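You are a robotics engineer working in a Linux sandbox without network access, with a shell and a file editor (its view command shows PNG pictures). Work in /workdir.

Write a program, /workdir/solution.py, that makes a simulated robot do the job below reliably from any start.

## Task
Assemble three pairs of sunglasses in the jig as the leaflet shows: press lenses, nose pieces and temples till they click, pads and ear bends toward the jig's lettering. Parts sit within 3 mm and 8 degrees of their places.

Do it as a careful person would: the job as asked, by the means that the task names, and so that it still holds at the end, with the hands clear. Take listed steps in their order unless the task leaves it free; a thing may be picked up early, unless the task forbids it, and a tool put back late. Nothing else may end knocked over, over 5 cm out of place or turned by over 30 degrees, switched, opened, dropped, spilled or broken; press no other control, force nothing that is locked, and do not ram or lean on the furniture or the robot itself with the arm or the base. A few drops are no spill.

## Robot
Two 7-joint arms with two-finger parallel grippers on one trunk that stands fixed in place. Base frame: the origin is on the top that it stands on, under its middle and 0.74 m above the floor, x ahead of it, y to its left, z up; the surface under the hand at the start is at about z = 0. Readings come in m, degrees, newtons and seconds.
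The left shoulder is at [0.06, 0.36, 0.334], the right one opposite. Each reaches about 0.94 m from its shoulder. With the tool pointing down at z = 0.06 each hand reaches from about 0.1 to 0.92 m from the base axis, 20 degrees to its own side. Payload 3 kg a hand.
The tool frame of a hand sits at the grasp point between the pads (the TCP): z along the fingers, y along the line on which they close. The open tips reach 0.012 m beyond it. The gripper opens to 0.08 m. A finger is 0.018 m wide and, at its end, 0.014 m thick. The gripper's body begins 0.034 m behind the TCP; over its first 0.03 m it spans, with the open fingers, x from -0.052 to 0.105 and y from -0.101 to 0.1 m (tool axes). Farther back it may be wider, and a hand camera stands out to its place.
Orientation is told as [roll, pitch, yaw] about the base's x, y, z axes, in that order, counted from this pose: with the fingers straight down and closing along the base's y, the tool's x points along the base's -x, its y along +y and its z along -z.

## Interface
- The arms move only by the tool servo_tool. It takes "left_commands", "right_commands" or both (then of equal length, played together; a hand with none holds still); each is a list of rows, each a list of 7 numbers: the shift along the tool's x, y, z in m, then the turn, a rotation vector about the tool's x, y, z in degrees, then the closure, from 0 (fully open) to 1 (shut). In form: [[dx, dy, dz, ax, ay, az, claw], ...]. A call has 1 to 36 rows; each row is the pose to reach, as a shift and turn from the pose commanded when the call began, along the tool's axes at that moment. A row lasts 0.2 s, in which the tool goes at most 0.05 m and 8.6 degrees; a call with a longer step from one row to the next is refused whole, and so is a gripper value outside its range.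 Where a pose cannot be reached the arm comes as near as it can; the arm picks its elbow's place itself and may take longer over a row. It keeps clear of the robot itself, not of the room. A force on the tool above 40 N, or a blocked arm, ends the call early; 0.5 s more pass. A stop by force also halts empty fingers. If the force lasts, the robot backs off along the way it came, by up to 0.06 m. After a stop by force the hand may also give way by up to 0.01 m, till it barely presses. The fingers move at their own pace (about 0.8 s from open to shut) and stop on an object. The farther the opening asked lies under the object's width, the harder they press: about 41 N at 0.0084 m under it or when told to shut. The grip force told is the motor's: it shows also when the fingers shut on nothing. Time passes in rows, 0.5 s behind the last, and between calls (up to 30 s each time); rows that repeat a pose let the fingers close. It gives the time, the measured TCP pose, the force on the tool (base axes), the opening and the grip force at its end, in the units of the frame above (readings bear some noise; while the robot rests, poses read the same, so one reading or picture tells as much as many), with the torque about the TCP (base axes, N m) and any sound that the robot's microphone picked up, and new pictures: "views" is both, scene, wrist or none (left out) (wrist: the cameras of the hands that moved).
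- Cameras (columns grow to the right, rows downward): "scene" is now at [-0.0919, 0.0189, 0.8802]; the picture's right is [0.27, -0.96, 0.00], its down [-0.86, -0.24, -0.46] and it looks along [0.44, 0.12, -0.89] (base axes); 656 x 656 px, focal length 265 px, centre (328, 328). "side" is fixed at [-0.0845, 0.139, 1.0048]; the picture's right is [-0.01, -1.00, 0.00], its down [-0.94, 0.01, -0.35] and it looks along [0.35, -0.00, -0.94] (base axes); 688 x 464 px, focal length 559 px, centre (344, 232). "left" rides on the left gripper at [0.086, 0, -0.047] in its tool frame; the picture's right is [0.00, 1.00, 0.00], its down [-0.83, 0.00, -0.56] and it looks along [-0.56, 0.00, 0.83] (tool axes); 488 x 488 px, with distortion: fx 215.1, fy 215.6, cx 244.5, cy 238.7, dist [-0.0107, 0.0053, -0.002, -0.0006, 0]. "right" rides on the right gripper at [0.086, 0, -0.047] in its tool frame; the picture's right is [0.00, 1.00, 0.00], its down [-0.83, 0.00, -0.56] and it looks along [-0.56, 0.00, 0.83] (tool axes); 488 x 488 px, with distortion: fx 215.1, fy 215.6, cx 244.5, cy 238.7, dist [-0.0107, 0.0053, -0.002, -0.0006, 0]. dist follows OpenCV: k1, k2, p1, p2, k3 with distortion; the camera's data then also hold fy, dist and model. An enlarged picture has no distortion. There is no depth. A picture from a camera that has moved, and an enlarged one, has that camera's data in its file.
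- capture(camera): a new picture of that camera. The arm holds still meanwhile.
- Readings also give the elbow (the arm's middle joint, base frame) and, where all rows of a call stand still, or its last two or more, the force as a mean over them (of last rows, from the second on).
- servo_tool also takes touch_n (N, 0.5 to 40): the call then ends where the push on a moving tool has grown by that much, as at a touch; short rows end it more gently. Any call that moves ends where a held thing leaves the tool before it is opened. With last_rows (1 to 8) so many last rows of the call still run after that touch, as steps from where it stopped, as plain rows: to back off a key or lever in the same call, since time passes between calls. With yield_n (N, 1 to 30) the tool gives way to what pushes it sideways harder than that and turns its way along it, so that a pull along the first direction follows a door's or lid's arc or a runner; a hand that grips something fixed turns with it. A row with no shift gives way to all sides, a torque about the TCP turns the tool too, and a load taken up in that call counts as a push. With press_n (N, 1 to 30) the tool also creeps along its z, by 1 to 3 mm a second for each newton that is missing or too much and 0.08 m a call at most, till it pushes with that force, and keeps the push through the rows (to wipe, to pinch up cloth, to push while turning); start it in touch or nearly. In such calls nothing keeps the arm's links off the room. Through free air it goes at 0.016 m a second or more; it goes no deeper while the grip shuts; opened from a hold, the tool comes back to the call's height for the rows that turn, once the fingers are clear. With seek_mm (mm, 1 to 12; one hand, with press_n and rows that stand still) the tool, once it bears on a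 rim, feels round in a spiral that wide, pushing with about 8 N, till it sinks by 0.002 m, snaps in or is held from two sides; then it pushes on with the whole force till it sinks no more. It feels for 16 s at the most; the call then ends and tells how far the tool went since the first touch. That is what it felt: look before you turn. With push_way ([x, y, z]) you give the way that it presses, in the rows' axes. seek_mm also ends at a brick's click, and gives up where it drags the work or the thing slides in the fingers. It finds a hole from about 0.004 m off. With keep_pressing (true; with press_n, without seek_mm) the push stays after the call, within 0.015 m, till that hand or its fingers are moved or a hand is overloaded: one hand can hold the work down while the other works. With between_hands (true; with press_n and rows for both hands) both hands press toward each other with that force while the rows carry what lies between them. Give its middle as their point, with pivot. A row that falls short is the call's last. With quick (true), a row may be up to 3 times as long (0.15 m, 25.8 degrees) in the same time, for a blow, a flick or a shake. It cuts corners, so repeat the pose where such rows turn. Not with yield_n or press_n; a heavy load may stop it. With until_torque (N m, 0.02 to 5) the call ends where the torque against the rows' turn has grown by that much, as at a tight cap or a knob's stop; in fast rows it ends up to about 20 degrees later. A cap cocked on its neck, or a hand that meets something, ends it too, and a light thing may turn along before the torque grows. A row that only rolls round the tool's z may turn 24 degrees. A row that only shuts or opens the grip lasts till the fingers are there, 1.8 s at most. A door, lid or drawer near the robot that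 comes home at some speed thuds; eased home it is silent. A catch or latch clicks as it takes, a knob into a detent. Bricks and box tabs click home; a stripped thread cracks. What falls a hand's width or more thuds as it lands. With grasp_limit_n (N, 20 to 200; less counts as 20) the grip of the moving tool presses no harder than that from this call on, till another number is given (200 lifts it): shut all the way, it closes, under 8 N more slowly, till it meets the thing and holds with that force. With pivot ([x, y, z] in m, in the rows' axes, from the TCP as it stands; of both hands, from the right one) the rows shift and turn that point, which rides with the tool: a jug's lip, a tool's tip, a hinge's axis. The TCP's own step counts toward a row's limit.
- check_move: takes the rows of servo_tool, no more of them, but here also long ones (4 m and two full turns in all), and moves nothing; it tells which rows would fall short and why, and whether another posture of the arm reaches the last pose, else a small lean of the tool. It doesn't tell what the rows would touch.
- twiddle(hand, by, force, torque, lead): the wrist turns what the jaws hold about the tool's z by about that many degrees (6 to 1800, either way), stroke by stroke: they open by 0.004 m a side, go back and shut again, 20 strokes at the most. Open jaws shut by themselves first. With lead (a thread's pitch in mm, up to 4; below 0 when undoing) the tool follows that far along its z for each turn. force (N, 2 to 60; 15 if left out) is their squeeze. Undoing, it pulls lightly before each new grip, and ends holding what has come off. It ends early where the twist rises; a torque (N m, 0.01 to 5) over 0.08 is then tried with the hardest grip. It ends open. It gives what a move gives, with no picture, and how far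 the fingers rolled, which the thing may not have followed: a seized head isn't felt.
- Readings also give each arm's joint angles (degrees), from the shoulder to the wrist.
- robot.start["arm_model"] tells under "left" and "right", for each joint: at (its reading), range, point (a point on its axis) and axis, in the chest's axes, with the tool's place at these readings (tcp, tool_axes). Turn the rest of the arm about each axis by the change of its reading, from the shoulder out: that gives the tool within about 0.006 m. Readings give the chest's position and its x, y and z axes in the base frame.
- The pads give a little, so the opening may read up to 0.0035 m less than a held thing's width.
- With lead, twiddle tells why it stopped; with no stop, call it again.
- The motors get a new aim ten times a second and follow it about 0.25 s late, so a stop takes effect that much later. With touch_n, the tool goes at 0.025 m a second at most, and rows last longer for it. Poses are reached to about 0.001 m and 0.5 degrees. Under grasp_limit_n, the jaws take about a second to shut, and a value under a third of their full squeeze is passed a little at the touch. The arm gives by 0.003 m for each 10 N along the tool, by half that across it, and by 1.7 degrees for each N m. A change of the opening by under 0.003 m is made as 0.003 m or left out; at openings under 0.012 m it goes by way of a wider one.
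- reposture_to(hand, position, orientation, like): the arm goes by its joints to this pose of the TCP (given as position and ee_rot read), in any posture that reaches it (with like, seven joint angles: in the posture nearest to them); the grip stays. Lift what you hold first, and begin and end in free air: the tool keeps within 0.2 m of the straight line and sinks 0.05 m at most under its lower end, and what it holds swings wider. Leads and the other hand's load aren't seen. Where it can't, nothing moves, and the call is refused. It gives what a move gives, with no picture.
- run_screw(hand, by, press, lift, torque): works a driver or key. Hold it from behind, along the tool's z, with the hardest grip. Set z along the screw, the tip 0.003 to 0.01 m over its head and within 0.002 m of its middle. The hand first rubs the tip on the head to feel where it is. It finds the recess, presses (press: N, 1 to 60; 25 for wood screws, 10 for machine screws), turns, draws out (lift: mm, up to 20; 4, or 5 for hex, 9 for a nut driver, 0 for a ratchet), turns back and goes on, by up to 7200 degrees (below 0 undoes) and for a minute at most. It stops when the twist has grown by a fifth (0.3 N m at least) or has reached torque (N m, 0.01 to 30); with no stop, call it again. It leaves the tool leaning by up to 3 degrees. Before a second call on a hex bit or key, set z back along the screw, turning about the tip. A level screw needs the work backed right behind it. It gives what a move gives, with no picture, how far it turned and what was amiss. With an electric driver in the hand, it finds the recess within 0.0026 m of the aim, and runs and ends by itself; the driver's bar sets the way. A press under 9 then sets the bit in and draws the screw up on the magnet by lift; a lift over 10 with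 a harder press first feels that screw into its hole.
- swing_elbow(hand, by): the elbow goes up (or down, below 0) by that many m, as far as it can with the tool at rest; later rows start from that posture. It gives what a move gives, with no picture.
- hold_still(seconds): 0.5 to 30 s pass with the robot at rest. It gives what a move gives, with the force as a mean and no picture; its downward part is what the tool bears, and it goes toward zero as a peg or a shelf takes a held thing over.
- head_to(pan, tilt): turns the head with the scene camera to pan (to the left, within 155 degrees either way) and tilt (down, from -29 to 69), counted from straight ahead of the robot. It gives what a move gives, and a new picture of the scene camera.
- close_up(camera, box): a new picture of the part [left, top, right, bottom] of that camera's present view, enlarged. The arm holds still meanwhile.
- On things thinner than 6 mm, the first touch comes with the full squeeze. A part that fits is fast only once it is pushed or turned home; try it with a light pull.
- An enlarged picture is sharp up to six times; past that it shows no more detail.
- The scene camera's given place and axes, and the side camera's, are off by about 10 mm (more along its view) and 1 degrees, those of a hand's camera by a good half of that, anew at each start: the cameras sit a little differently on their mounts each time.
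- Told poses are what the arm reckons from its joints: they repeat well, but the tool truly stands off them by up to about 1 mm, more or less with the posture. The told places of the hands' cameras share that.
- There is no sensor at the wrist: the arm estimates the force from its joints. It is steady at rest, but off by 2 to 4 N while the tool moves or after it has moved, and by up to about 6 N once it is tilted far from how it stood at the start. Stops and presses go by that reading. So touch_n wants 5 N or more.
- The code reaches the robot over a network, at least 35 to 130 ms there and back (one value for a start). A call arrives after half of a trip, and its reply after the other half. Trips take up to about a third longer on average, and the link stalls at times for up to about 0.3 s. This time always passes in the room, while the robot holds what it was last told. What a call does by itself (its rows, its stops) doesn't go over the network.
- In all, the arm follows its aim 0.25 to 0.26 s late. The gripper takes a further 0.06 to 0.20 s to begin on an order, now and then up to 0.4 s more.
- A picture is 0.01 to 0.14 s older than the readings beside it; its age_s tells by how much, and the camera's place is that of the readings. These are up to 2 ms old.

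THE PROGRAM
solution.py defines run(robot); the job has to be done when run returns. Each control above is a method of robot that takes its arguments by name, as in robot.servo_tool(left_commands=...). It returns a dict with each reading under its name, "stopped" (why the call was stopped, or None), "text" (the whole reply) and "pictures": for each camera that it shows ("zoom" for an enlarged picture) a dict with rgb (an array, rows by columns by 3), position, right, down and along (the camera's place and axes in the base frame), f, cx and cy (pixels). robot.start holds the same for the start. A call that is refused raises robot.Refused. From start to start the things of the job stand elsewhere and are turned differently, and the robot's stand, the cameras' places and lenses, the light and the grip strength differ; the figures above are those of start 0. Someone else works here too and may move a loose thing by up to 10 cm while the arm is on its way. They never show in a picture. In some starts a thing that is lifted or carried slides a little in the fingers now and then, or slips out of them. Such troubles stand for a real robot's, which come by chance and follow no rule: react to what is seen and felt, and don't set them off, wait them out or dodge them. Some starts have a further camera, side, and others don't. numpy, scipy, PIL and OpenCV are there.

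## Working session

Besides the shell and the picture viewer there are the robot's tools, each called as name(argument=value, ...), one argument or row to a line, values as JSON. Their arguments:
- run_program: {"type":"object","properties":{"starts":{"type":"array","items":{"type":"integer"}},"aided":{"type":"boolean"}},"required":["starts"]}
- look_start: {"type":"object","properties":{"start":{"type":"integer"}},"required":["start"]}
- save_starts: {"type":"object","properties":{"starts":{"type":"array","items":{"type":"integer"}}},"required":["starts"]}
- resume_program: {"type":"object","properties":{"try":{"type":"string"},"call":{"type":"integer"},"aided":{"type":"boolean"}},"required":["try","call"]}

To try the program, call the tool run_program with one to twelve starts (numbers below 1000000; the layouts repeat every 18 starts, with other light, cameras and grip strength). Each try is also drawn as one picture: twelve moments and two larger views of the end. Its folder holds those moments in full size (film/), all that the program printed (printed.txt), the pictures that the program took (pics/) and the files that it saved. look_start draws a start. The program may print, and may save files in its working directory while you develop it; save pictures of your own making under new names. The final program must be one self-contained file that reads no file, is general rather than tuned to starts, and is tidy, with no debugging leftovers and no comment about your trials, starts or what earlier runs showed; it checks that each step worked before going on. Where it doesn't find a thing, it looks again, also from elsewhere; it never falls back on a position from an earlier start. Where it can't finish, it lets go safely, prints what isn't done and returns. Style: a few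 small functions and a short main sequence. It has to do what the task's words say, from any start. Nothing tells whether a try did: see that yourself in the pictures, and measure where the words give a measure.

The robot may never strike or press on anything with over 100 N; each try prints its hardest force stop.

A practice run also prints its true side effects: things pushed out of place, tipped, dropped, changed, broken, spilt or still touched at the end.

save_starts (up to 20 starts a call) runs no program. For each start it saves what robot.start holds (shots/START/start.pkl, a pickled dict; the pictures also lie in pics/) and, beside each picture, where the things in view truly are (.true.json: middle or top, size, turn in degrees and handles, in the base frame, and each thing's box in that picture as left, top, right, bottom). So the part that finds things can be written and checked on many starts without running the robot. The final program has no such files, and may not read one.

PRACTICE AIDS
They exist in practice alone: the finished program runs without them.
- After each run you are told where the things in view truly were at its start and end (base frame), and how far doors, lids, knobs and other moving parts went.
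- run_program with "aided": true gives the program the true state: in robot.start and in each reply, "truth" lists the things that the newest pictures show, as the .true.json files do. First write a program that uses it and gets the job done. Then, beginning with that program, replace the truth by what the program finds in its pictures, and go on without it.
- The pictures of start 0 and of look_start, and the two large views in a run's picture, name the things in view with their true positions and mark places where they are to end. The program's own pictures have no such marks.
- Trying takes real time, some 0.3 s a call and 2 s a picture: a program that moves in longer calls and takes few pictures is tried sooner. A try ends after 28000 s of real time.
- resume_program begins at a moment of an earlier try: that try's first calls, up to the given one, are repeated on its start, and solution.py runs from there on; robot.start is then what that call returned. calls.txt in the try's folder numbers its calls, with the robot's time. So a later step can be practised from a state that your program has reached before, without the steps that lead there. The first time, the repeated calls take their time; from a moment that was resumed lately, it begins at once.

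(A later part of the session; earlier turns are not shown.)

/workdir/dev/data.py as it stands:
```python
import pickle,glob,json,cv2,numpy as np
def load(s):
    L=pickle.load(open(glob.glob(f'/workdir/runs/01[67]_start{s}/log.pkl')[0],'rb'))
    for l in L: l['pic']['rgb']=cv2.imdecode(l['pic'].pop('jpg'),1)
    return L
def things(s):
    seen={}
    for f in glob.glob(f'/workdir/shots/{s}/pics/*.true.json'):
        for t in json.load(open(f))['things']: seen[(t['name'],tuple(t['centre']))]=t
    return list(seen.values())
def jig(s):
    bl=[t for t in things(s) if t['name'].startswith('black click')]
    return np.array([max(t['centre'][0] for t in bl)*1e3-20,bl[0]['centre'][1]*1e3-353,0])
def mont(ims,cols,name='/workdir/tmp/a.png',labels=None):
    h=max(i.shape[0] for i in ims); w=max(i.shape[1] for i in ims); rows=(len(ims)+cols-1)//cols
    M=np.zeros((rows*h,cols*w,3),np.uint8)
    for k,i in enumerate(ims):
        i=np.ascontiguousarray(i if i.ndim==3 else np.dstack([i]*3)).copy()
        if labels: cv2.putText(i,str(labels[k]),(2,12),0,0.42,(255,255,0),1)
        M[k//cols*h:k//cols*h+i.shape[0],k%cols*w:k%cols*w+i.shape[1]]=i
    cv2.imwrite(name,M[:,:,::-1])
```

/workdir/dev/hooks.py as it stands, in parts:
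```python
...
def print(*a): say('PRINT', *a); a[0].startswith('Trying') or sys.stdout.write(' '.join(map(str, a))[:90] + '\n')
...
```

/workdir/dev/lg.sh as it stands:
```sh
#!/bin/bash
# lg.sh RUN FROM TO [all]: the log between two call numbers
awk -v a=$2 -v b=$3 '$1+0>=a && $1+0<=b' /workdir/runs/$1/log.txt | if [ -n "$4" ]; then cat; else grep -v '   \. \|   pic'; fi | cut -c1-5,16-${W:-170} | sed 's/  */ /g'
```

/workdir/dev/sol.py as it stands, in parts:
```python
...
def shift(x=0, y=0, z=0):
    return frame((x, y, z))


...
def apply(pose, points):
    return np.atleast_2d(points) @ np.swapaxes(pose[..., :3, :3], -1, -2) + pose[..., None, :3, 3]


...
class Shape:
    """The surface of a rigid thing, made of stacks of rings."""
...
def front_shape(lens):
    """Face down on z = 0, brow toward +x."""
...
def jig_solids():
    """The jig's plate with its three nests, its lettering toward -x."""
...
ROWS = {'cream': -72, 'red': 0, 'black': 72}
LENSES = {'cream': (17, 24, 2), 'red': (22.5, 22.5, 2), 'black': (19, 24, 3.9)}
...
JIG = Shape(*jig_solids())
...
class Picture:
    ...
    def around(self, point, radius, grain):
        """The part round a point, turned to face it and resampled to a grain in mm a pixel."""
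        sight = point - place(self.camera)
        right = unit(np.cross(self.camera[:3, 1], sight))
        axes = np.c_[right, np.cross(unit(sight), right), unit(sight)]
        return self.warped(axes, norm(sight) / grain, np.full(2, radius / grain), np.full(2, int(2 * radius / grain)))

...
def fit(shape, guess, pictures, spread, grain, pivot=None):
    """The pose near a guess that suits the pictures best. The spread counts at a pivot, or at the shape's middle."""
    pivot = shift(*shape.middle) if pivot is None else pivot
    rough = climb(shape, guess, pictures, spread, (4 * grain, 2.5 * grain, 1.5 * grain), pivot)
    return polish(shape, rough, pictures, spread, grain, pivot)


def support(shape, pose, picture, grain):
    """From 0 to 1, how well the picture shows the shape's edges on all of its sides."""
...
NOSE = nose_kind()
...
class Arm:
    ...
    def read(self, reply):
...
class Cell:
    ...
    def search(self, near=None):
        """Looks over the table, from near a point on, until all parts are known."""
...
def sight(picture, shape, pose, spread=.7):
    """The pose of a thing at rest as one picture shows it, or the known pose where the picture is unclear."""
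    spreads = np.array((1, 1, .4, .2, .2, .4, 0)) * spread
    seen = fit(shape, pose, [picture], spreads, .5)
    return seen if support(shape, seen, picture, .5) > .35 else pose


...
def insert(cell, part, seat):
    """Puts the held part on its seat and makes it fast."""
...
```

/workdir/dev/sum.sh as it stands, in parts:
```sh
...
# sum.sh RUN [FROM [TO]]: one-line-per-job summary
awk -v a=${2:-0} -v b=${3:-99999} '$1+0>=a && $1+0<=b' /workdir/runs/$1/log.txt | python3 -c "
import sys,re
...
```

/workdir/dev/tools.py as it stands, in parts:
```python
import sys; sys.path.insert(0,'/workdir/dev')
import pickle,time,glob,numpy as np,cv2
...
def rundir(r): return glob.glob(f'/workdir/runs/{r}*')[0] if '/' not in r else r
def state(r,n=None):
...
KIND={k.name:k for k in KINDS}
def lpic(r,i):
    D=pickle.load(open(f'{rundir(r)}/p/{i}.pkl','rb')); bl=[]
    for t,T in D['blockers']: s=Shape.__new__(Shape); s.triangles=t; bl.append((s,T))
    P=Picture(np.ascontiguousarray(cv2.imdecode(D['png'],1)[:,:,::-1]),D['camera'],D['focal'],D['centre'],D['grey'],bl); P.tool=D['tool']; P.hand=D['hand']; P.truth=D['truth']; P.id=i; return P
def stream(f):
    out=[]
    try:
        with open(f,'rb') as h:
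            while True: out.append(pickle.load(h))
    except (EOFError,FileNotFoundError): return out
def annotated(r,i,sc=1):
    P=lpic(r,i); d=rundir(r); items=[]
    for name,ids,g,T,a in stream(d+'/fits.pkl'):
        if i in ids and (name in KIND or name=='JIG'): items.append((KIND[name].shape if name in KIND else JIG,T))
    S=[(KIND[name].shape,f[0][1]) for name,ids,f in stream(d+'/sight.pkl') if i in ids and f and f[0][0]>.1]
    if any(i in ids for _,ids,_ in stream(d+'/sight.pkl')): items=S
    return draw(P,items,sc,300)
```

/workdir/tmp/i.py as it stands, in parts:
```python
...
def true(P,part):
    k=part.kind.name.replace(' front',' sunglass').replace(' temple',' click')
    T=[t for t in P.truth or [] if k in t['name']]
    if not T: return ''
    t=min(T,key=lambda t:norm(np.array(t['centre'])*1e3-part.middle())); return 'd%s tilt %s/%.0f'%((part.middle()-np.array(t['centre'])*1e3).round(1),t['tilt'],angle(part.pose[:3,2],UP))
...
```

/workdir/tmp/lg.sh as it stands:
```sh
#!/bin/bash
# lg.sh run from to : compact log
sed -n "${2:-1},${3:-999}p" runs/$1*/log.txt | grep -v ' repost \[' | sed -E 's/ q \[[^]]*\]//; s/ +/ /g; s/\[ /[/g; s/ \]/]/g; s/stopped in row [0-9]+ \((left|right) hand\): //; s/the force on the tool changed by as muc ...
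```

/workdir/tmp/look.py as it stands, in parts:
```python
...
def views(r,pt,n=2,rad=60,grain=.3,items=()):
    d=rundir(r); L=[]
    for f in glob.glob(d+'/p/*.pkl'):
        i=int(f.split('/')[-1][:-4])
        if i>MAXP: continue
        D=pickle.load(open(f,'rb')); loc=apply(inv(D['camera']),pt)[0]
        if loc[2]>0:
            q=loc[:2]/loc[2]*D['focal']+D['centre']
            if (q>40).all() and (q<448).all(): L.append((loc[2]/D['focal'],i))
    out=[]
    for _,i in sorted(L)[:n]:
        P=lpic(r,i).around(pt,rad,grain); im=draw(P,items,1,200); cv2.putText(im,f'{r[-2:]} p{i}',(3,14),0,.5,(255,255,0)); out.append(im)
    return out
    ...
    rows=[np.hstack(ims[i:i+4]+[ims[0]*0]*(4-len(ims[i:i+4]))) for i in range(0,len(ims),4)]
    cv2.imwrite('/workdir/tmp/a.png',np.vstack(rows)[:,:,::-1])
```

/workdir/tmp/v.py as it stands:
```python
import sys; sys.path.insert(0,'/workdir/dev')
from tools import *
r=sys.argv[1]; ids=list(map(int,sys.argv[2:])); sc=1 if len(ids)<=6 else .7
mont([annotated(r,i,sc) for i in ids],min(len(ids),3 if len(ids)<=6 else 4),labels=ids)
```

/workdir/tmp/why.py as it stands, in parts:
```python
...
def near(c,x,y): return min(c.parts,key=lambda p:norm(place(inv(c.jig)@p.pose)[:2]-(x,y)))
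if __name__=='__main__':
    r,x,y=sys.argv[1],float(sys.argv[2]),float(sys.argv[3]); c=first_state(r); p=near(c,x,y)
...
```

View /workdir/tmp/b.png

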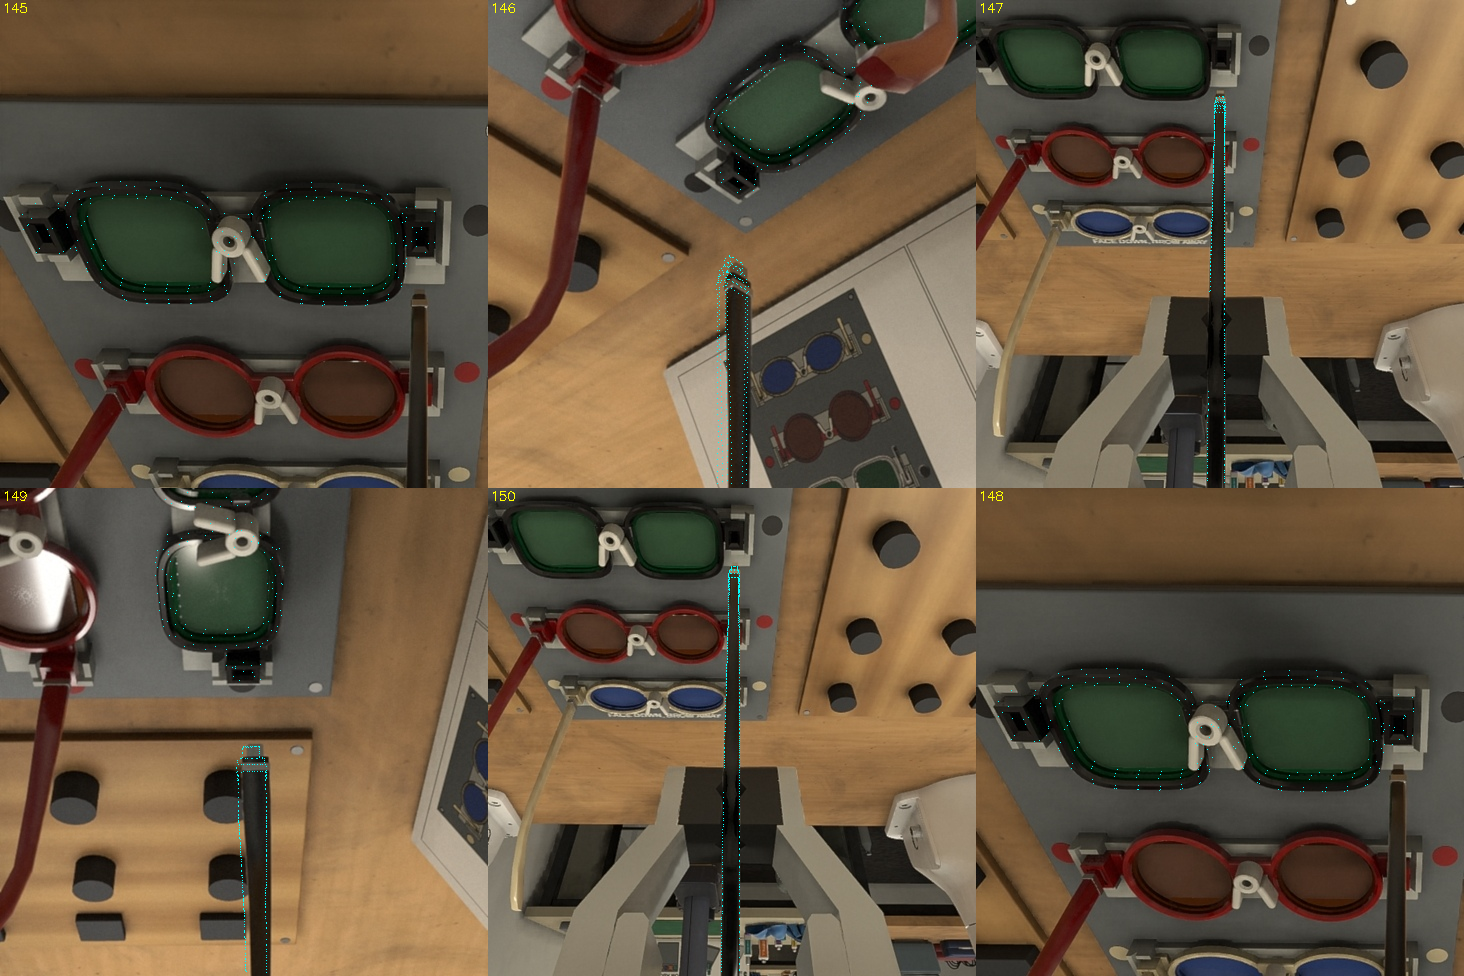

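```bash
cd /workdir && export OMP_NUM_THREADS=1 && cat > tmp/r1.py <<'E'
import sys,re; sys.path.insert(0,'/workdir/dev')
from tools import *
import inspect
def stacks(lens):
    got=[]; S=sol.Shape
    sol.Shape=lambda *s: got.extend(s)
    front_shape(lens); sol.Shape=S; return got
ASM=Shape(*jig_solids(),*[apply(shift(ROWS[c],0,13),np.array(s)) for c in ROWS for s in stacks(LENSES[c])])
res={}
for r in sys.argv[1:]:
    c=state(r); d=rundir(r); F=stream(d+'/fits.pkl'); seated=None
    L=open(d+'/log.txt').read(); first_lens=int(re.findall(r'pic (\d+)',L[L.index('WORK blue lens') if 'WORK blue lens' in L else 0:])[0])
    for name,ids,g,T,a in F:
        if name.endswith('front') and len(ids)==1 and ids[0]>first_lens and a[1]==.5:
            P=lpic(r,ids[0]); side=a[0][0]>1; row=ROWS[name.split()[0]]; pt=np.array([row+8,0,20])
            out=[apply(T,pt-(row,0,13))[0]-apply(c.jig,pt)[0]]; sup=[support(KIND[name].shape,T,P,.5)]
            for sh in (JIG,ASM):
                t=time.time(); J=fit(sh,c.jig,[P],np.array((1,1,.4,.15,.15,.25,0))*(1.5 if side else .8),.55); out.append(apply(J,pt)[0]-apply(c.jig,pt)[0]); sup.append(support(sh,J,P,.55))
            res.setdefault((name,side),[]).append(np.r_[np.array(out)[:,:2].ravel(),sup])
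            if side or name=='black front' and r[-1]=='1': print(r[-2:],ids,name[:3],'side' if side else 'own ',np.array(out).round(1).tolist(),np.round(sup,2),'%.1fs'%(time.time()-t))
for k,v in res.items():
    v=np.array(v); print(k,len(v),'front-asm',(v[:,:2]-v[:,4:6]).mean(0),(v[:,:2]-v[:,4:6]).std(0),'jig-asm',(v[:,2:4]-v[:,4:6]).mean(0),(v[:,2:4]-v[:,4:6]).std(0),'asm',v[:,4:6].std(0),'sup',v[:,6:].mean(0),v[:,6:].min(0))
E
python tmp/r1.py 024_start21 024_start22 024_start19 | cut -c1-200
```

```text
21 [84] bla own  [[0.6, 0.6, -0.2], [0.3, 0.3, -0.2], [0.4, 0.3, 0.1]] [0.64 0.52 0.54] 0.2s
21 [89] bla own  [[0.7, 0.3, 0.2], [0.4, -0.1, 0.2], [0.7, 0.4, 0.2]] [0.63 0.53 0.64] 0.2s
21 [108] bla own  [[0.4, 1.1, -0.4], [0.2, 0.4, 0.1], [0.5, 1.1, -0.1]] [0.59 0.48 0.5 ] 0.2s
21 [112] cre side [[1.3, -2.2, -0.1], [0.7, -0.1, 0.1], [0.8, 0.5, -0.0]] [0.39 0.66 0.65] 0.2s
21 [116] cre side [[1.3, 0.6, 0.4], [0.7, 0.3, 0.1], [0.8, 0.3, -0.1]] [0.62 0.55 0.65] 0.2s
21 [120] red side [[-0.5, 1.6, -0.3], [0.5, -0.4, -0.2], [0.7, 0.2, 0.3]] [0.52 0.48 0.54] 0.2s
21 [124] red side [[1.2, -0.1, 0.3], [0.8, -0.1, 0.4], [1.1, -0.3, 0.0]] [0.58 0.48 0.58] 0.2s
21 [127] bla own  [[-0.2, 0.3, -0.4], [0.0, -0.0, 0.2], [-0.1, 0.2, -0.3]] [0.57 0.54 0.64] 0.2s
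21 [128] bla side [[0.5, 2.6, -0.5], [0.6, 0.1, 0.0], [0.5, 0.7, 0.1]] [0.52 0.66 0.57] 0.2s
21 [131] bla own  [[2.4, 1.5, -0.2], [0.4, 0.3, 0.3], [0.3, 0.4, -0.2]] [0.37 0.58 0.64] 0.2s
21 [132] bla side [[2.2, 1.4, -0.6], [1.0, 0.1, 0.5], [1.1, 1.1, -0.5]] [0.4  0.56 0.43] 0.2s
21 [134] bla own  [[1.7, 0.8, -0.4], [0.0, 0.1, 0.3], [-0.1, 0.3, -0.1]] [0.41 0.53 0.61] 0.2s
21 [135] bla side [[1.2, -0.1, -0.3], [0.8, 0.2, 0.4], [0.8, 0.1, 0.3]] [0.49 0.56 0.57] 0.2s
22 [127] cre side [[0.5, -0.2, 0.1], [-0.0, 0.2, 0.2], [0.4, 0.1, 0.1]] [0.61 0.56 0.58] 0.2s
22 [131] cre side [[0.4, -0.5, 0.1], [0.3, -0.2, 0.3], [0.6, -0.4, 0.3]] [0.6  0.68 0.51] 0.2s
22 [135] red side [[0.3, 0.1, 0.4], [-0.1, 0.3, 0.1], [0.1, -0.2, 0.6]] [0.55 0.52 0.57] 0.2s
22 [142] red side [[0.6, -1.1, -0.6], [0.8, -0.6, 0.2], [1.0, -0.7, 0.1]] [0.47 0.57 0.51] 0.2s
22 [146] bla side [[0.8, 2.0, -0.1], [1.1, -0.7, 0.4], [1.3, -0.8, 0.2]] [0.36 0.49 0.65] 0.2s
22 [149] bla side [[0.7, 1.4, -0.1], [1.2, -1.0, 0.1], [1.1, 1.4, -0.2]] [0.45 0.68 0.43] 0.2s
22 [153] bla side [[-0.0, -0.8, -0.9], [1.1, 0.2, 1.1], [0.7, -0.4, 0.4]] [0.45 0.51 0.38] 0.2s
19 [115] cre side [[0.9, -1.7, -0.1], [0.6, 0.6, -0.1], [0.4, 0.8, -0.3]] [0.38 0.63 0.58] 0.2s
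19 [119] cre side [[0.0, 0.2, 0.3], [0.3, 0.2, -0.0], [0.2, 0.1, -0.0]] [0 0 0] 0.2s
19 [123] red side [[0.7, 0.1, -0.2], [0.3, 0.6, 0.1], [0.4, 0.5, 0.1]] [0.6  0.47 0.53] 0.2s
19 [127] red side [[1.0, 2.1, -0.4], [0.8, 0.8, -0.6], [0.9, 1.2, -0.4]] [0.49 0.53 0.6 ] 0.2s
19 [131] bla side [[0.7, 2.6, -0.9], [0.3, 0.5, -0.2], [0.4, 1.0, -0.1]] [0.45 0.62 0.58] 0.2s
19 [134] bla side [[0.9, 2.8, -0.2], [0.4, -0.2, -0.3], [0.5, 0.6, -0.2]] [0.48 0.65 0.52] 0.2s
19 [138] bla side [[0.9, 1.8, -0.4], [0.5, 1.1, -0.4], [0.6, 0.8, -0.8]] [0.5  0.56 0.57] 0.3s
('cream front', np.False_) 15 front-asm [0.05 0.17] [0.1  0.54] jig-asm [-0.1   0.01] [0.21 0.25] asm [0.34 0.45] sup [0.59 0.52 0.59] [0.42 0.4  0.51]
('red front', np.False_) 15 front-asm [ 0.23 -0.04] [0.64 0.14] jig-asm [0.1 0.1] [0.64 0.48] asm [0.73 0.32] sup [0.64 0.51 0.56] [0.5  0.28 0.44]
('black front', np.False_) 18 front-asm [0.6  0.15] [0.84 0.31] jig-asm [ 0.04 -0.11] [0.36 0.22] asm [0.45 0.36] sup [0.53 0.53 0.57] [0.37 0.42 0.42]
('cream front', np.True_) 6 front-asm [ 0.19 -0.85] [0.31 1.25] jig-asm [-0.11 -0.06] [0.25 0.27] asm [0.23 0.37] sup [0.44 0.51 0.49] [0. 0. 0.]
('red front', np.True_) 6 front-asm [-0.12  0.35] [0.51 0.65] jig-asm [-0.18 -0.01] [0.07 0.4 ] asm [0.36 0.6 ] sup [0.54 0.51 0.55] [0.47 0.47 0.51]
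('black front', np.True_) 9 front-asm [0.08 1.  ] [0.53 1.08] jig-asm [-0.01 -0.46] [0.18 0.85] asm [0.31 0.68] sup [0.45 0.59 0.52] [0.36 0.49 0.38]
```

```bash
cd /workdir && export OMP_NUM_THREADS=1 && grep "sight nose" runs/024_start35/log.txt | sed 's/ \(0\.[0-9][0-9]\)\( 0\.[0-9][0-9]\)* / \1 /' | cut -c1-5,16-170 | sed 's/  */ /g'; python3 - <<'E'
import pickle,glob,json
for s in range(18):
    f=glob.glob(f'shots/{s}/pics/*scene.true.json') or glob.glob(f'shots/{s}/**/*.true.json',recursive=True)
    if not f: continue
    T=json.load(open(f[0])); T=T if isinstance(T,list) else T.get('things',T)
    print(s,[(t['name'].split()[0][:3]+t['name'].split()[-1][:2],t.get('tilt')) for t in T if (t.get('tilt') or 0)>5])
E
```

```text
 88 sight nose piece [28] 0.15 [ 159.9 -181. 9.9][ -55.3 -42.5 -114.5] TRUE d[ 19.6 -37.4 2. ] tilt 180
 93 sight nose piece [29, 30] 0.06 [ 160.4 -199.1 7.4][ 88.5 12.3 -91.8] TRUE d[ 18.7 -54. 4.1] tilt 180
 98 sight nose piece [32] 0.52 [ -6.1 -20.2 8.4][ -8.2 2.1 172. ] TRUE d[ 1.5 2.8 -8.9] tilt 0
 103 sight nose piece [33, 34] 0.13 [-10.3 -59.3 7.6][ 80. -14. 92.4] TRUE d[ -7.2 -40.5 -11.1] tilt 0
 107 sight nose piece [35, 36] 0.10 [-82.9 -70.8 10.7][-79.6 34.5 -83.5] TRUE d[-80.6 -43.2 -3.8] tilt 0
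 110 sight nose piece [37] 0.55 [ 140.8 -145.8 3.6][ 8.4 -8.3 -110.3] TRUE d[ 0.5 -1. -1.5] tilt 180
 191 sight nose piece [60, 61] 0.46 [ -8.2 -22.8 17.3][ -2.4 0.9 171.4] TRUE d[-0.5 0.1 -0. ] tilt 0
 442 sight nose piece [101, 102] 0.44 [-164.3 19.8 5.7][ -0.6 -0.2 179.5] TRUE d[ 0.3 -0.1 1.3] tilt 0
 474 sight nose piece [106, 107] 0.42 [ 139. -145.4 4.7][ 0.9 -0.1 -109.2] TRUE d[-1.3 -0.5 0.2] tilt 180
 496 sight nose piece [109, 110] 0.42 [-164.6 19.3 4.7][ 0.1 -0.5 -89.8] TRUE d[-0.1 -0.5 0.2] tilt 180
 543 sight nose piece [114, 115] 0.51 [ 9. 1.1 24.3][ 0.2 1.1 -0.8] TRUE d[ 0.5 -0.2 1. ] tilt 180
 561 sight nose piece [116, 117] 0.50 [ 32.4 -85. 13.9][ 0. 0. 117.1] TRUE d[ 31.6 -90.7 -9.5] tilt 180
 593 sight nose piece [121, 122] 0.53 [ 8.5 0.4 23.2][ 0.4 0. -1.5] TRUE d[ 0.1 -0.8 -0.2] tilt 180
 636 sight nose piece [126, 127] 0.51 [ 8.3 0.4 23.6][ 0.3 0.2 -0.5] TRUE d[-0.2 -0.8 0.2] tilt 180
 664 sight nose piece [128, 129] 0.50 [ 8.1 0.6 23.7][-0.2 -0.5 -0.8] TRUE d[-0.3 -0.6 0.3] tilt 180
 714 sight nose piece [133, 134] 0.44 [ 8.4 1.1 23.6][ 0.5 1.4 -1.2] TRUE d[-0. -0.1 0.3] tilt 180
 745 sight nose piece [135, 136] 0.45 [ 8.7 0. 23.8][ 0.5 0.5 -2. ] TRUE d[ 0.2 -1.1 0.4] tilt 180
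 793 sight nose piece [140, 141] 0.46 [ 8.5 1.1 23.7][ 0.4 1.1 -1.2] TRUE d[ 0.1 -0.1 0.3] tilt 180
0 [('blafr', 12), ('redfr', 21), ('ovale', 44)]
1 [('blafr', 11), ('crefr', 10), ('squle', 44)]
2 [('redfr', 16), ('nospi', 30)]
3 [('blafr', 16)]
4 [('redfr', 13)]
5 [('redfr', 11), ('squle', 24)]
6 [('nospi', 90)]
7 []
8 [('blafr', 18), ('crefr', 10), ('ovale', 16)]
9 [('redfr', 14), ('squle', 36)]
10 []
11 [('blafr', 15), ('redfr', 6), ('crefr', 7), ('ovale', 56)]
12 [('blafr', 19), ('squle', 24)]
13 [('crefr', 7), ('squle', 17), ('nospi', 21)]
14 [('crefr', 13)]
15 [('blafr', 9), ('squle', 13)]
16 [('crefr', 10), ('ovale', 55)]
17 [('blafr', 7), ('squle', 44), ('nospi', 180)]
```

```bash
cd /workdir && export OMP_NUM_THREADS=1 && cat > tmp/n1.py <<'E'
import sys,re; sys.path.insert(0,'/workdir/dev')
from tools import *
def crops(r,ids,rad=17,grain=.1):
    d=rundir(r); out=[]
    S=[(i,f[0][1]) for name,I,f in stream(d+'/sight.pkl') if name=='nose piece' and f for i in I]+[(I[0],T) for name,I,g,T,a in stream(d+'/fits.pkl') if name=='nose piece']
    for i in ids:
        T=next(T for k,T in S if k==i); P=lpic(r,i); im=P.around(apply(T,NOSE.shape.middle)[0],rad,grain).image.copy(); cv2.putText(im,f'{r[-2:]} p{i}',(3,14),0,.5,(255,255,0)); out.append(im)
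    return out
if __name__=='__main__':
  ims=crops('024_start35',[101,102,103,105, 106,107,109,110, 111,113,114,115])
  cv2.imwrite('/workdir/tmp/a.png',np.vstack([np.hstack(ims[i:i+4]) for i in range(0,len(ims),4)])[:,:,::-1])
E
python tmp/n1.py
```

```text
(no output)
```

View /workdir/tmp/a.png

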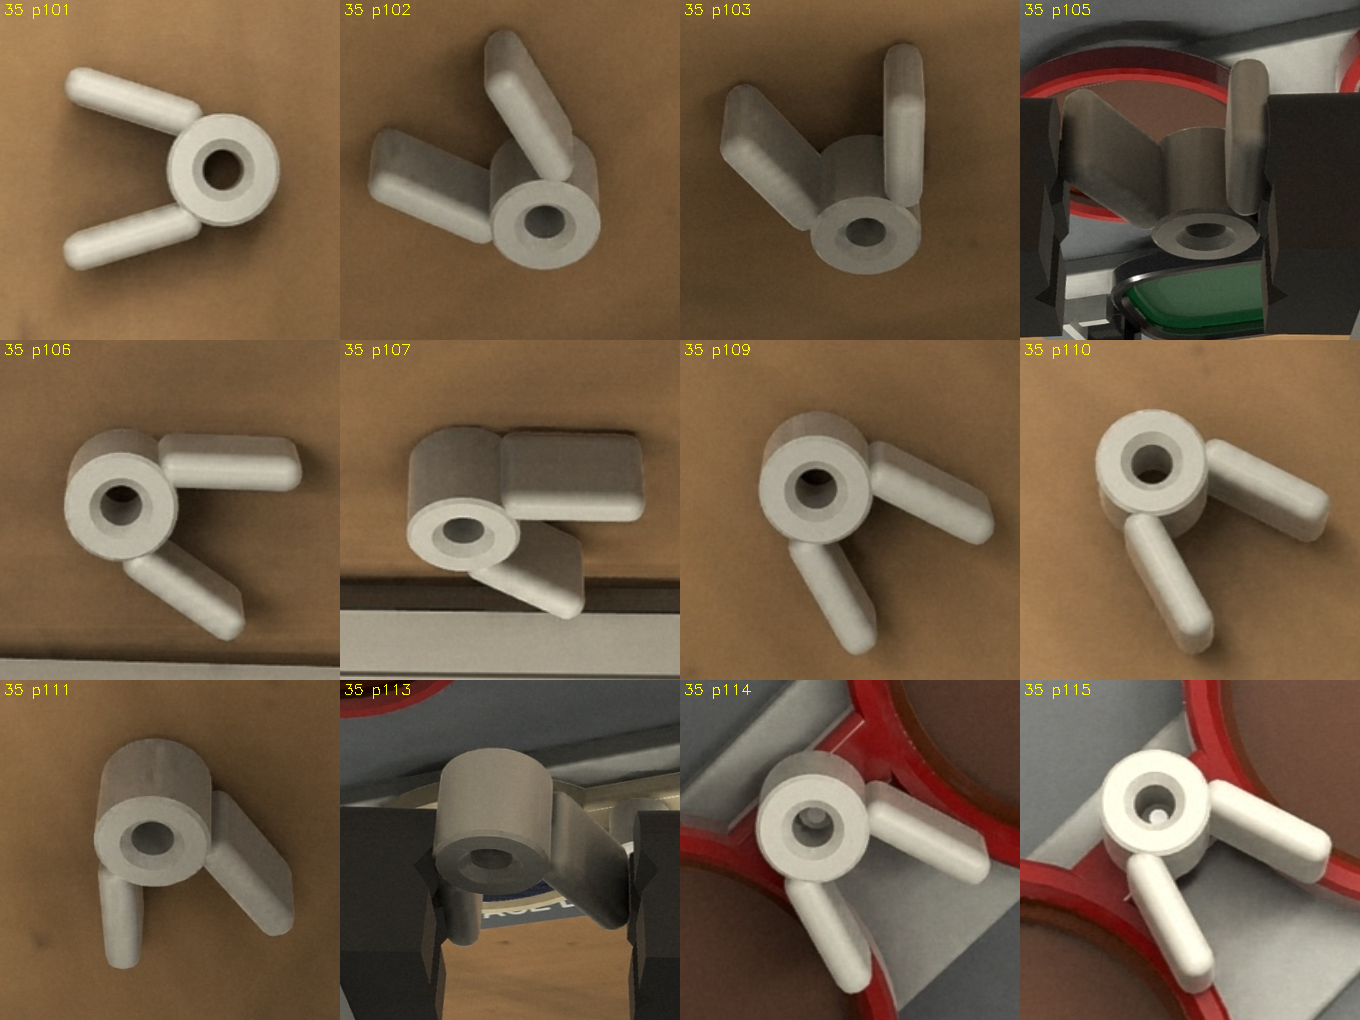

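```bash
cd /workdir
W=150 dev/lg.sh 024_start22 436 455 all | grep " \. " | sed 's/, .push_way[^}]*//' | cut -c1-110; echo; W=150 dev/lg.sh 024_start18 270 279 all | grep " \. " | cut -c1-110; echo;  W=150 dev/lg.sh 024_start21 125 133 all | cut -c1-130; python3 - <<'E'
import re,glob
for f in sorted(glob.glob('runs/024*/log.txt')):
    o={}; kind=None; lvl=0
    for l in open(f):
        if 'WORK' in l: kind=l.split()[5]
        if 'snap' in l and ' . ' in l:
            m=re.search(r"press_n': (\d+)",l); o.setdefault(kind,[]).append(int(m[1]) if m else 'T' if 'touch_n' in l else 'S' if 'STOP' in l else 's')
    if o: print(f[14:16],o)
E
```

```text
 436 . servo l {'touch_n': 6} [439.9 -13.1 31.6] [ 0 0 -90] F [-1 2 8] w36.9 STOP l changed by as much as was 
 437 . servo l [439.4 -13. 31.6] [ 0 0 -90] F [ 0 -1 0] w50.5 
 438 . servo l [439.2 -12.7 71.4] [ 0 0 -90] F [ 1 -1 -1] w50.5 
 439 . repos l [439.1 -12.6 74.4] [ 0 0 -90] F [ 0 0 -1] w50.5 q[ 43 24 2 131 -1 26 -44] 
 440 . servo l [439.1 -12.6 74.1] [ 0 0 -90] F [0 0 0] w0.0 
 441 . servo l [439.2 -12.6 74.1] [ 0 0 -90] F [0 0 0] w0.0 
 442 . servo l {'touch_n': 8} [438.8 -13.1 45.1] [ 0 0 -90] F [1 1 0] w0.0 
 443 . servo l {'touch_n': 6} [439.3 -12.8 33.7] [ 0 0 -90] F [0 1 0] w0.0 STOP l changed by as much as was as
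 444 . servo l {'press_n': 12} [440.3 -14.1 32.4] [ 0 0 -90] F [ 0 -1 1] w0.0 STOP ol passed its limit at 40 N
 445 . servo l [439.8 -14. 75.6] [ 0 0 -90] F [0 1 0] w0.0 
 446 . repos l [438.9 -12.8 74.1] [ 0 0 -59] F [1 0 0] w0.0 q[ 44 24 0 131 -1 26 -14] 
 447 . servo l [438.9 -12.8 74.1] [ 0 0 -60] F [1 0 0] w0.0 
 448 . servo l {'touch_n': 8} [439.4 -13.1 45.6] [ 0 0 -60] F [2 1 1] w0.0 
 449 . servo l {'touch_n': 6} [439.2 -13.1 31.8] [ 0 0 -60] F [0 0 1] w0.0 STOP l changed by as much as was as
 450 . servo l {'press_n': 12} [439.8 -14. 31.5] [ 0 0 -60] F [ 0 1 11] w0.0 
 451 . servo l {'press_n': 18} [440. -14.2 31.4] [ 0 0 -60] F [-2 4 19] w0.0 
 452 . servo l {'press_n': 24} [440. -14.2 31.4] [ 0 0 -60] F [-4 5 24] w0.0 
 453 . servo l {'press_n': 30} [439.7 -13.7 30.3] [ 0 0 -60] F [-6 7 28] w0.0 heard: snap 
 454 . servo l [439.5 -13.8 30.8] [ 0 0 -60] F [ 1 0 -1] w0.0 STOP ol passed its limit at 40 N (the readings a
 455 . servo l [439.3 -13.8 74. ] [ 0 0 -60] F [ 0 0 -2] w0.0 

 270 . repos l [294.2 52. 75. ] [ 0 0 -90] F [-2 2 -2] w45.8 q[ 53 8 0 158 0 14 -37] 
 271 . servo l [294.2 51.9 74.9] [ 0 0 -90] F [-3 2 -2] w0.0 
 272 . servo l [294.2 51.9 74.9] [ 0 0 -90] F [-3 2 -2] w0.0 
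 273 . servo l {'touch_n': 8} [294.3 51.7 45.8] [ 0 0 -90] F [-1 2 -1] w0.0 
 274 . servo l {'touch_n': 6} [294.5 51.6 31.2] [ 0 0 -90] F [-2 1 -1] w0.0 STOP l changed by as much as was a
 275 . servo l {'press_n': 12} [294.5 51.4 31. ] [ 0 0 -90] F [-4 4 13] w0.0 
 276 . servo l {'press_n': 18} [294.6 51.4 30.9] [ 0 0 -90] F [-5 5 17] w0.0 
 277 . servo l {'press_n': 24} [294.6 51.3 30.8] [ 0 0 -90] F [-6 7 23] w0.0 
 278 . servo l {'press_n': 30} [294.3 51.5 30.3] [ 0 0 -90] F [-4 2 12] w0.0 heard: snap STOP ol passed its li
 279 . servo l [293.9 51.5 32.6] [ 0 0 -90] F [-2 1 -1] w0.0 

 125 . repos r [365.1 -81. 71.2] [ 0 0 -180] F [1 2 1] w27.1 q[ 42 12 0 153 -1 15 -137] 
 126 pic 43 r
 126 fit JIG [43] [-0.1 0.2 0. ][-0. 0.1 0. ] d [-0.1 0.2 0. -0. 0.1 0. ] sup 0.64
 127 pic 44 r
 127 fit red front [44] [-0.4 -0.3 57.5][-0.4 0. 0.8] d [-0.5 -0. -0.1 -0.4 0.2 0.7] sup 0.50
 127 fit red front [44] [ 0.1 -0.2 57.9][-0. -0. 0.2] d [ 0.1 0. 0.3 -0. 0.2 0.1] sup 0.59
 127 HOLD red front [-0.1 0. 0.3 0. 0.2 0.1]
 128 . servo r [365.1 -81. 71.2] [ 0 0 -180] F [2 2 1] w27.1 
 129 . servo r {'touch_n': 8} [365. -80.9 42.6] [ 0 0 -180] F [-1 -2 1] w27.1 
 130 . servo r {'touch_n': 6} [365.4 -80.5 26.2] [ 0 0 -180] F [-1 -1 4] w27.1 
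 130 GAP red front -0.2
 131 . servo r [365. -80.5 25.6] [ 0 0 -180] F [1 0 0] w52.1 STOP ol passed its limit at 40 N (the readings are from after the
 132 . servo r [365.2 -80.8 71.2] [ 0 0 -180] F [ 0 -1 0] w52.1 
 133 . repos r [349.1 -82. 204. ] [ 0 0 -180] F [ 1 0 -1] w52.1 q[ 43 -13 1 154 0 38 -136] 
18 {'lens': [30, 30, 'S', 30, 30]}
19 {'lens': [30, 24, 12, 24, 12, 30], 'piece': [30, 18, 24], 'temple': ['T', 12, 12, 18, 12, 12]}
20 {'lens': [30, 18, 24, 24, 18, 30], 'piece': [12, 18]}
21 {'lens': [12, 12, 24, 24, 30, 24], 'piece': [12, 30, 24], 'temple': [12, 12, 12, 'T', 12, 12]}
22 {'lens': [24, 30, 30, 18, 30, 30], 'piece': [30, 24, 12], 'temple': [12, 12, 18, 12, 'T', 12]}
24 {'lens': [30, 24, 12, 30]}
28 {'lens': [24, 12, 18, 18, 24]}
35 {'lens': [18, 24, 18, 24, 30, 30], 'piece': [12, 24]}
```

```bash
cd /workdir && grep -h REFUSED runs/024*/log.txt | sed 's/.*reposture_to//' | cut -c1-150 | sort | uniq -c | sort -rn | head -5; W=400 dev/lg.sh 024_start21 396 425 all | grep -v "pic\|fit\|sight" | sed "s/REFUSED.*{'position/REF/" | cut -c1-135;  W=400 dev/lg.sh 024_start19 124 150 all | grep -v "pic\|fit\|sight" | sed "s/REFUSED.*{'position/REF/" | cut -c1-135
```

```text
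      1  it found no way there; nothing moved {'position': array([0.5, 0.4, 0.2]), 'like': array([ -5.3, -17.8,  14.4, 156.2, 121.4,   2.3, -17. ])}
      1  it found no way there; nothing moved {'position': array([0.5, 0.2, 0.2]), 'like': array([ 12.6, -11.8,   8. , 152.9,  82.8,  33.5,  48.5])}
      1  it found no way there; nothing moved {'position': array([0.4, 0.5, 0.2]), 'like': array([ -20. ,  -15.4,    0.7,  149. ,    7.7,   60.2, -158.9])}
      1  it found no way there; nothing moved {'position': array([0.3, 0.4, 0.2]), 'like': array([ 73.8,  44. ,   0.2,  80.6,   1.7,  48.8, -17.3])}
      1  it found no way there; nothing moved {'position': array([0.3, 0.4, 0.2]), 'like': array([ 73.6,  43.8,   0.3,  80.9,   2.6,  48.6, -18.8])}
 396 . servo r [437.6 -47.4 72.7] [ 0 0 90] F [ 2 -1 0] w0.0 
 396 PRESSED green lens True
 396 DONE green lens [72.8 33.3 15.8][ 0. -0. -0.]
 396 WORK nose piece cream (8, 0, 10.8)
 397 . repos r [ 397.5 -358.6 109.4] [ 0 17 45] F [2 0 0] w0.0 q[ 9 -2 -6 158 -19 37 -26] 
 399 . repos r [ 321.3 -435.3 108.9] [ 0 17 45] F [2 0 0] w0.0 q[ 27 -15 -44 170 -43 38 -22] 
 401 . repos r [ 321.5 -434.9 159.9] [ 0 17 45] F [ 0 1 -1] w0.0 q[ 26 -30 -41 170 -42 54 -23] 
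 402 . repos r [ 372.6 -442.8 195.9] [ 2 2 19] F [1 0 2] w0.0 q[ 8 -27 -26 166 -16 43 -22] 
 403 . repos r [ 426.1 -483.1 230. ] [ 8 -11 -9] F [2 0 1] w0.0 q[-13 -23 -9 162 12 32 -23] 
 404 . repos r [ 484.2 -551.4 322.9] [ 18 -37 -26] F [0 0 0] w0.0 q[-12 -24 -11 156 49 16 -47] 
 405 . repos r [ 463.6 -631.4 383.4] [ 29 -50 -54] F [0 1 0] w0.0 q[-12 -26 -13 150 85 1 -71] 
 406 . repos r [ 407.1 -654.3 391.7] [ 34 -46 -78] F [ 0 1 -1] w0.0 q[-11 -28 -14 145 119 -14 -91] 
 407 . repos r [ 378.5 -595. 386.6] [ 32 -29 -85] F [-1 0 0] w0.0 q[ -8 -29 -18 138 154 -30 -113] 
 408 . repos r [ 366.6 -568.2 283.6] [ 9 -28 -74] F [ 2 0 -2] w0.0 q[ -41 -16 19 142 157 -29 -112] 
 409 . repos r [ 330.1 -518.9 179.3] [ -2 -14 -70] F [ 2 0 -1] w0.0 q[ -72 -2 54 146 159 -29 -109] 
 410 . repos r [ 315.7 -450.2 154.3] [ 3 -2 -68] F [ 0 -2 1] w0.0 q[-112 12 101 151 155 -30 -101] 
 411 . repos r [ 324. -444. 108.1] [ 4 0 -69] F [1 0 0] w0.0 q[-80 15 69 152 148 -22 -93] 
 412 . repos r [ 313.8 -449.7 54. ] [ 1 0 -69] F [1 0 0] w0.0 q[-45 19 36 152 137 -16 -80] 
 413 . servo r [ 313.8 -449.7 54. ] [ 1 0 -69] F [1 0 0] w30.0 
 415 . servo r [ 313.9 -450.8 54.2] [ 0 -1 -69] F [ 1 -1 1] w30.0 
 416 . servo r {'touch_n': 8} [ 313.2 -450.1 32.4] [ 0 -1 -69] F [1 0 1] w30.0 
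 417 . servo r {'touch_n': 6} [ 313.1 -450.4 13.9] [ 0 -1 -69] F [1 0 1] w30.0 
 418 . servo r {'grasp_limit_n': 22} [ 313.1 -450.3 13.9] [ 0 -1 -69] F [1 0 1] w19.1 
 419 . servo r [ 314. -450. 54.5] [ 0 -1 -69] F [0 0 0] w19.1 
 420 . repos r [ 313. -450.1 100.5] [ 0 -1 -68] F [ 2 -1 1] w19.1 q[ -59 12 47 150 155 -23 -101] 
 421 . repos r [ 314.4 -479.4 157. ] [ -1 -12 -68] F [1 0 0] w19.1 q[ -18 -2 6 152 158 -26 -104] 
 422 . repos r [ 322.8 -445.7 197.7] [ 10 -7 -68] F [ 0 -1 1] w19.1 q[ 26 -18 -37 155 158 -29 -104] 
 423 . repos r [ 408.5 -450.7 197.1] [ -4 -26 -12] F [0 0 0] w19.1 q[ 28 -11 -24 156 123 -18 -112] 
 424 REF': array([ 0.5, -0.3, 0.2]), 'like': array([ 36.8, -6. , -17.5, 158.3, 80. , -8.2, -110.1])}
 425 REF': array([ 0.5, -0.3, 0.2]), 'like': array([ 32.5, -10.6, -12.8, 162.8, 82.7, -9.9, -118. ])}
 124 . repos l [333. 296.1 195.9] [-16 19 -17] F [-1 0 0] w79.6 q[-10 -22 18 161 20 64 -22] 
 125 . repos l [388.2 349.3 229.8] [-28 3 14] F [-1 0 0] w79.6 q[-41 -33 32 163 52 62 -31] 
 126 . repos l [417. 464.9 151.2] [-31 -11 41] F [0 0 0] w79.6 q[-71 -16 54 163 89 37 -58] 
 127 . repos l [321.6 523.7 84.6] [-22 -10 67] F [-1 0 0] w79.6 q[-88 1 63 164 122 11 -80] 
 128 REF': array([0.2, 0.4, 0.1]), 'like': array([-125.1, 19.7, 91.4, 163.4, 158.8, -17.2, -108.1])}
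 129 . repos l [480.5 346.6 258.6] [-38 -9 50] F [-2 0 0] w79.6 q[-54 -40 55 161 93 46 -21] 
 130 . repos l [481.3 435.5 374.4] [-58 -32 68] F [-2 1 0] w79.6 q[-33 -42 27 161 115 23 -53] 
 131 . repos l [407.9 502.3 333.4] [-50 -30 80] F [-2 0 0] w79.6 q[-10 -40 -2 162 132 -2 -80] 
 132 . repos l [304.1 456.6 239.1] [-24 -9 65] F [-2 0 0] w79.6 q[ 18 -39 -36 161 154 -30 -113] 
 133 . repos l [263. 525.7 189. ] [ -5 -18 72] F [-2 1 -1] w79.6 q[ -19 -19 -3 162 150 -23 -105] 
 134 . repos l [210.5 514.6 101.6] [ 3 -8 76] F [-2 1 1] w79.6 q[ -55 0 29 163 150 -16 -101] 
 135 . repos l [237.1 442.2 63.2] [-9 10 84] F [-1 2 0] w79.6 q[-104 20 75 165 142 -10 -87] 
 136 . servo l [237. 442.2 63.2] [-9 10 84] F [-1 2 0] w23.4 
 138 . servo l [237. 442.1 63.2] [-9 10 84] F [-1 1 -1] w23.4 
 139 . servo l {'touch_n': 8} [237.2 441.9 41.7] [-9 10 84] F [-1 -1 0] w23.4 
 140 . servo l {'touch_n': 6} [237.4 442.1 23.4] [-9 10 84] F [-2 2 1] w23.4 
 141 . servo l {'grasp_limit_n': 22} [237.4 442.2 23.3] [-9 10 84] F [-2 2 1] w12.5 
 142 . servo l [237.4 442.6 63.1] [-9 10 84] F [-1 0 0] w12.5 
 143 . repos l [226. 520.2 107.5] [ 1 -10 84] F [ 0 1 -1] w12.2 q[-78 0 54 162 147 -16 -89] 
 144 . repos l [284.3 538.5 213.4] [-12 -22 87] F [-1 2 -1] w12.2 q[-35 -20 14 159 154 -23 -94] 
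 145 . repos l [328.5 481.8 303.8] [-33 -11 89] F [-2 0 0] w12.2 q[ 2 -41 -18 157 156 -30 -92] 
 146 . repos l [304.7 453.5 227.6] [-13 -20 86] F [-2 1 1] w12.2 q[-18 -23 18 160 156 -29 -78] 
 147 REF': array([0.5, 0.4, 0.2]), 'like': array([ -5.3, -17.8, 14.4, 156.2, 121.4, 2.3, -17. ])}
 148 . servo l [473.7 373.7 245.3] [-42 6 91] F [-2 2 0] w12.2 
 149 REF': array([0.5, 0.2, 0.2]), 'like': array([ 12.6, -11.8, 8. , 152.9, 82.8, 33.5, 48.5])}
 150 . repos l [573.2 423. 302.6] [-55 -9 68] F [-1 0 -1] w12.2 q[ -6 -11 1 144 111 19 -45] 
```

```bash
cd /workdir && S() { sed 's/\] \(0\.[0-9][0-9]\)\( 0\.[0-9][0-9]\)* /] \1 /' | cut -c1-5,16-200 | sed 's/  */ /g'; }; awk '$1>=150 && $1<=185' runs/024_start24/log.txt | grep -v "   \. \|   pic" | S | cut -c1-150; echo; grep "sight nose" runs/024_start20/log.txt | S | awk '$1>430' | cut -c1-140 | head -16; python tmp/v.py 024_start20 $(grep "sight nose" runs/024_start20/log.txt | awk '$1>430' | grep -o '\[[0-9]*, [0-9]*\]' | tr -d '[],' | sed -n '1p;3p;5p' | tr '\n' ' ')
```

```text
 150 sight nose piece [54] 0.50 [ 177.8 -326.4 3.3][ 1.7 0.9 -121. ] TRUE d[ 1.5 0.3 -1.5] tilt 0
 150 SEARCHED missing []
 150 WORK cream front cream (-72, 0, 13)
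 156 sight cream front [55, 56] 0.54 [ 9. -23.6 13.1][ 0. -0.3 57.2] TRUE d[0.3 0. 0.5] tilt 0
 156 plan cream front left cost 0.0 open 52 pick [ 8.9 -23.6 26.3][ -0. 0.3 -122.8] put [-72. 0. 31.2][ 0. -0. 180.]
 160 fit cream front [57] [ 7.4 -24.6 13.5][ 0.1 -0.6 54.3] d [-1.7 0.7 0.4 0. -0.3 -2.9] sup 0.09
 160 PRINT Trying again: a cream front is no longer where it was.
 164 sight cream front [58] 0.52 [-4.5 3.8 11.9][-0.4 -1.7 60.6] TRUE d[-0.2 0.3 -0.7] tilt 0
 164 SEARCHED missing []
 164 WORK cream front cream (-72, 0, 13)
 169 sight cream front [59, 60] 0.57 [-3.5 3.7 13.3][ 0.1 -0. 60.7] TRUE d[0.9 0.3 0.7] tilt 0
 169 plan cream front left cost 0.0 open 52 pick [-3.5 3.7 26.5][ -0.1 0. -119.3] put [-72. 0. 31.2][ 0. -0. 180.]
 175 fit cream front [61] [-3.6 3.8 12.9][ 0.1 0.1 60.7] d [ 0.1 0.2 -0.4 -0. 0.2 0.1] sup 0.71
 183 fit JIG [62] [ 0.8 -0.6 -0. ][0. 0.1 0.3] d [ 0.8 -0.6 -0. 0. 0.1 0.3] sup 0.77
 184 fit cream front [63] [-71.8 -0.2 58.7][-0. -0.2 -0.1] d [-0. -0.6 0.2 0.1 -0. -0. ] sup 0.53
 184 fit cream front [63] [-71.9 -0.2 58.7][-0. -0.1 -0. ] d [-0. -0.6 0.2 0.1 0.1 -0. ] sup 0.54
 184 HOLD cream front [ 0. -0.6 0.2 -0.1 -0. -0. ]

 446 sight nose piece [102, 103] 0.19 [ -89.7 -315.6 12.5][ -5.9 -19.6 -159.1] TRUE d[-2. -0.8 -2.5] tilt 30
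 452 sight nose piece [104] 0.56 [ -88.7 -315.6 7.3][ -9.6 -1.3 -159.7] TRUE d[-0.8 -0.8 -6.1] tilt 30
 456 sight nose piece [105, 106] 0.37 [-61.1 -83.6 13.9][ 0.5 0.4 42.1] TRUE d[-0.5 1. 1.7] tilt 0
 476 sight nose piece [108, 109] 0.37 [-166.4 141.5 4.2][0.4 0.4 0.5] TRUE d[-0.9 -0.4 -0. ] tilt 0
 506 sight nose piece [113, 114] 0.34 [101.4 -65.3 10.9][ 0.9 0.4 -117.2] TRUE d[172.1 -59.9 -12.4] tilt 0
 512 sight nose piece [115, 116] 0.35 [100.5 -65.1 12.4][ 0.6 -0. -117.4] TRUE d[171.3 -59.7 -10.8] tilt 0
 521 sight nose piece [117, 118] 0.22 [ -89.7 -315.4 12.9][ -5.5 -19.8 -160. ] TRUE d[-2. -0.7 -2.1] tilt 30
 527 sight nose piece [119] 0.52 [ -89. -314.9 4. ][ -9.8 -1.6 -159.7] TRUE d[-1.1 -0.1 -9.4] tilt 30
 536 sight nose piece [120, 121] 0.20 [ -89.6 -315.6 12.3][ -5.9 -19.1 -159.6] TRUE d[-1.9 -0.9 -2.7] tilt 30
 542 sight nose piece [122] 0.48 [ -88.9 -314.8 3.1][ -9.7 -1.6 -159.8] TRUE d[ -1. -0. -10.3] tilt 30
 551 sight nose piece [123, 124] 0.20 [ -89.7 -315.8 12.9][ -5.3 -20.4 -158.9] TRUE d[-2.1 -1. -2.1] tilt 30
 557 sight nose piece [125] 0.53 [ -89.2 -315. 3.1][ -9.4 -1.7 -159.3] TRUE d[ -1.2 -0.1 -10.3] tilt 30
 566 sight nose piece [126, 127] 0.21 [ -89.3 -315.5 12.8][ -5.4 -18.4 -159.2] TRUE d[-1.6 -0.8 -2. ] tilt 30
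 572 sight nose piece [128] 0.47 [ -89. -314.9 2.3][ -7.6 -0.7 -159.6] TRUE d[ -1.1 -0.1 -11. ] tilt 30
 581 sight nose piece [129, 130] 0.36 [ -88.5 -313.9 12.8][ -27.4 7.6 -161.9] TRUE d[-0.6 0.8 0.2] tilt 30
 621 sight nose piece [134, 135] 0.43 [101.3 -65.5 12.4][ -1. -0.1 -117.5] TRUE d[100. -61.1 -10.9] tilt 0
```

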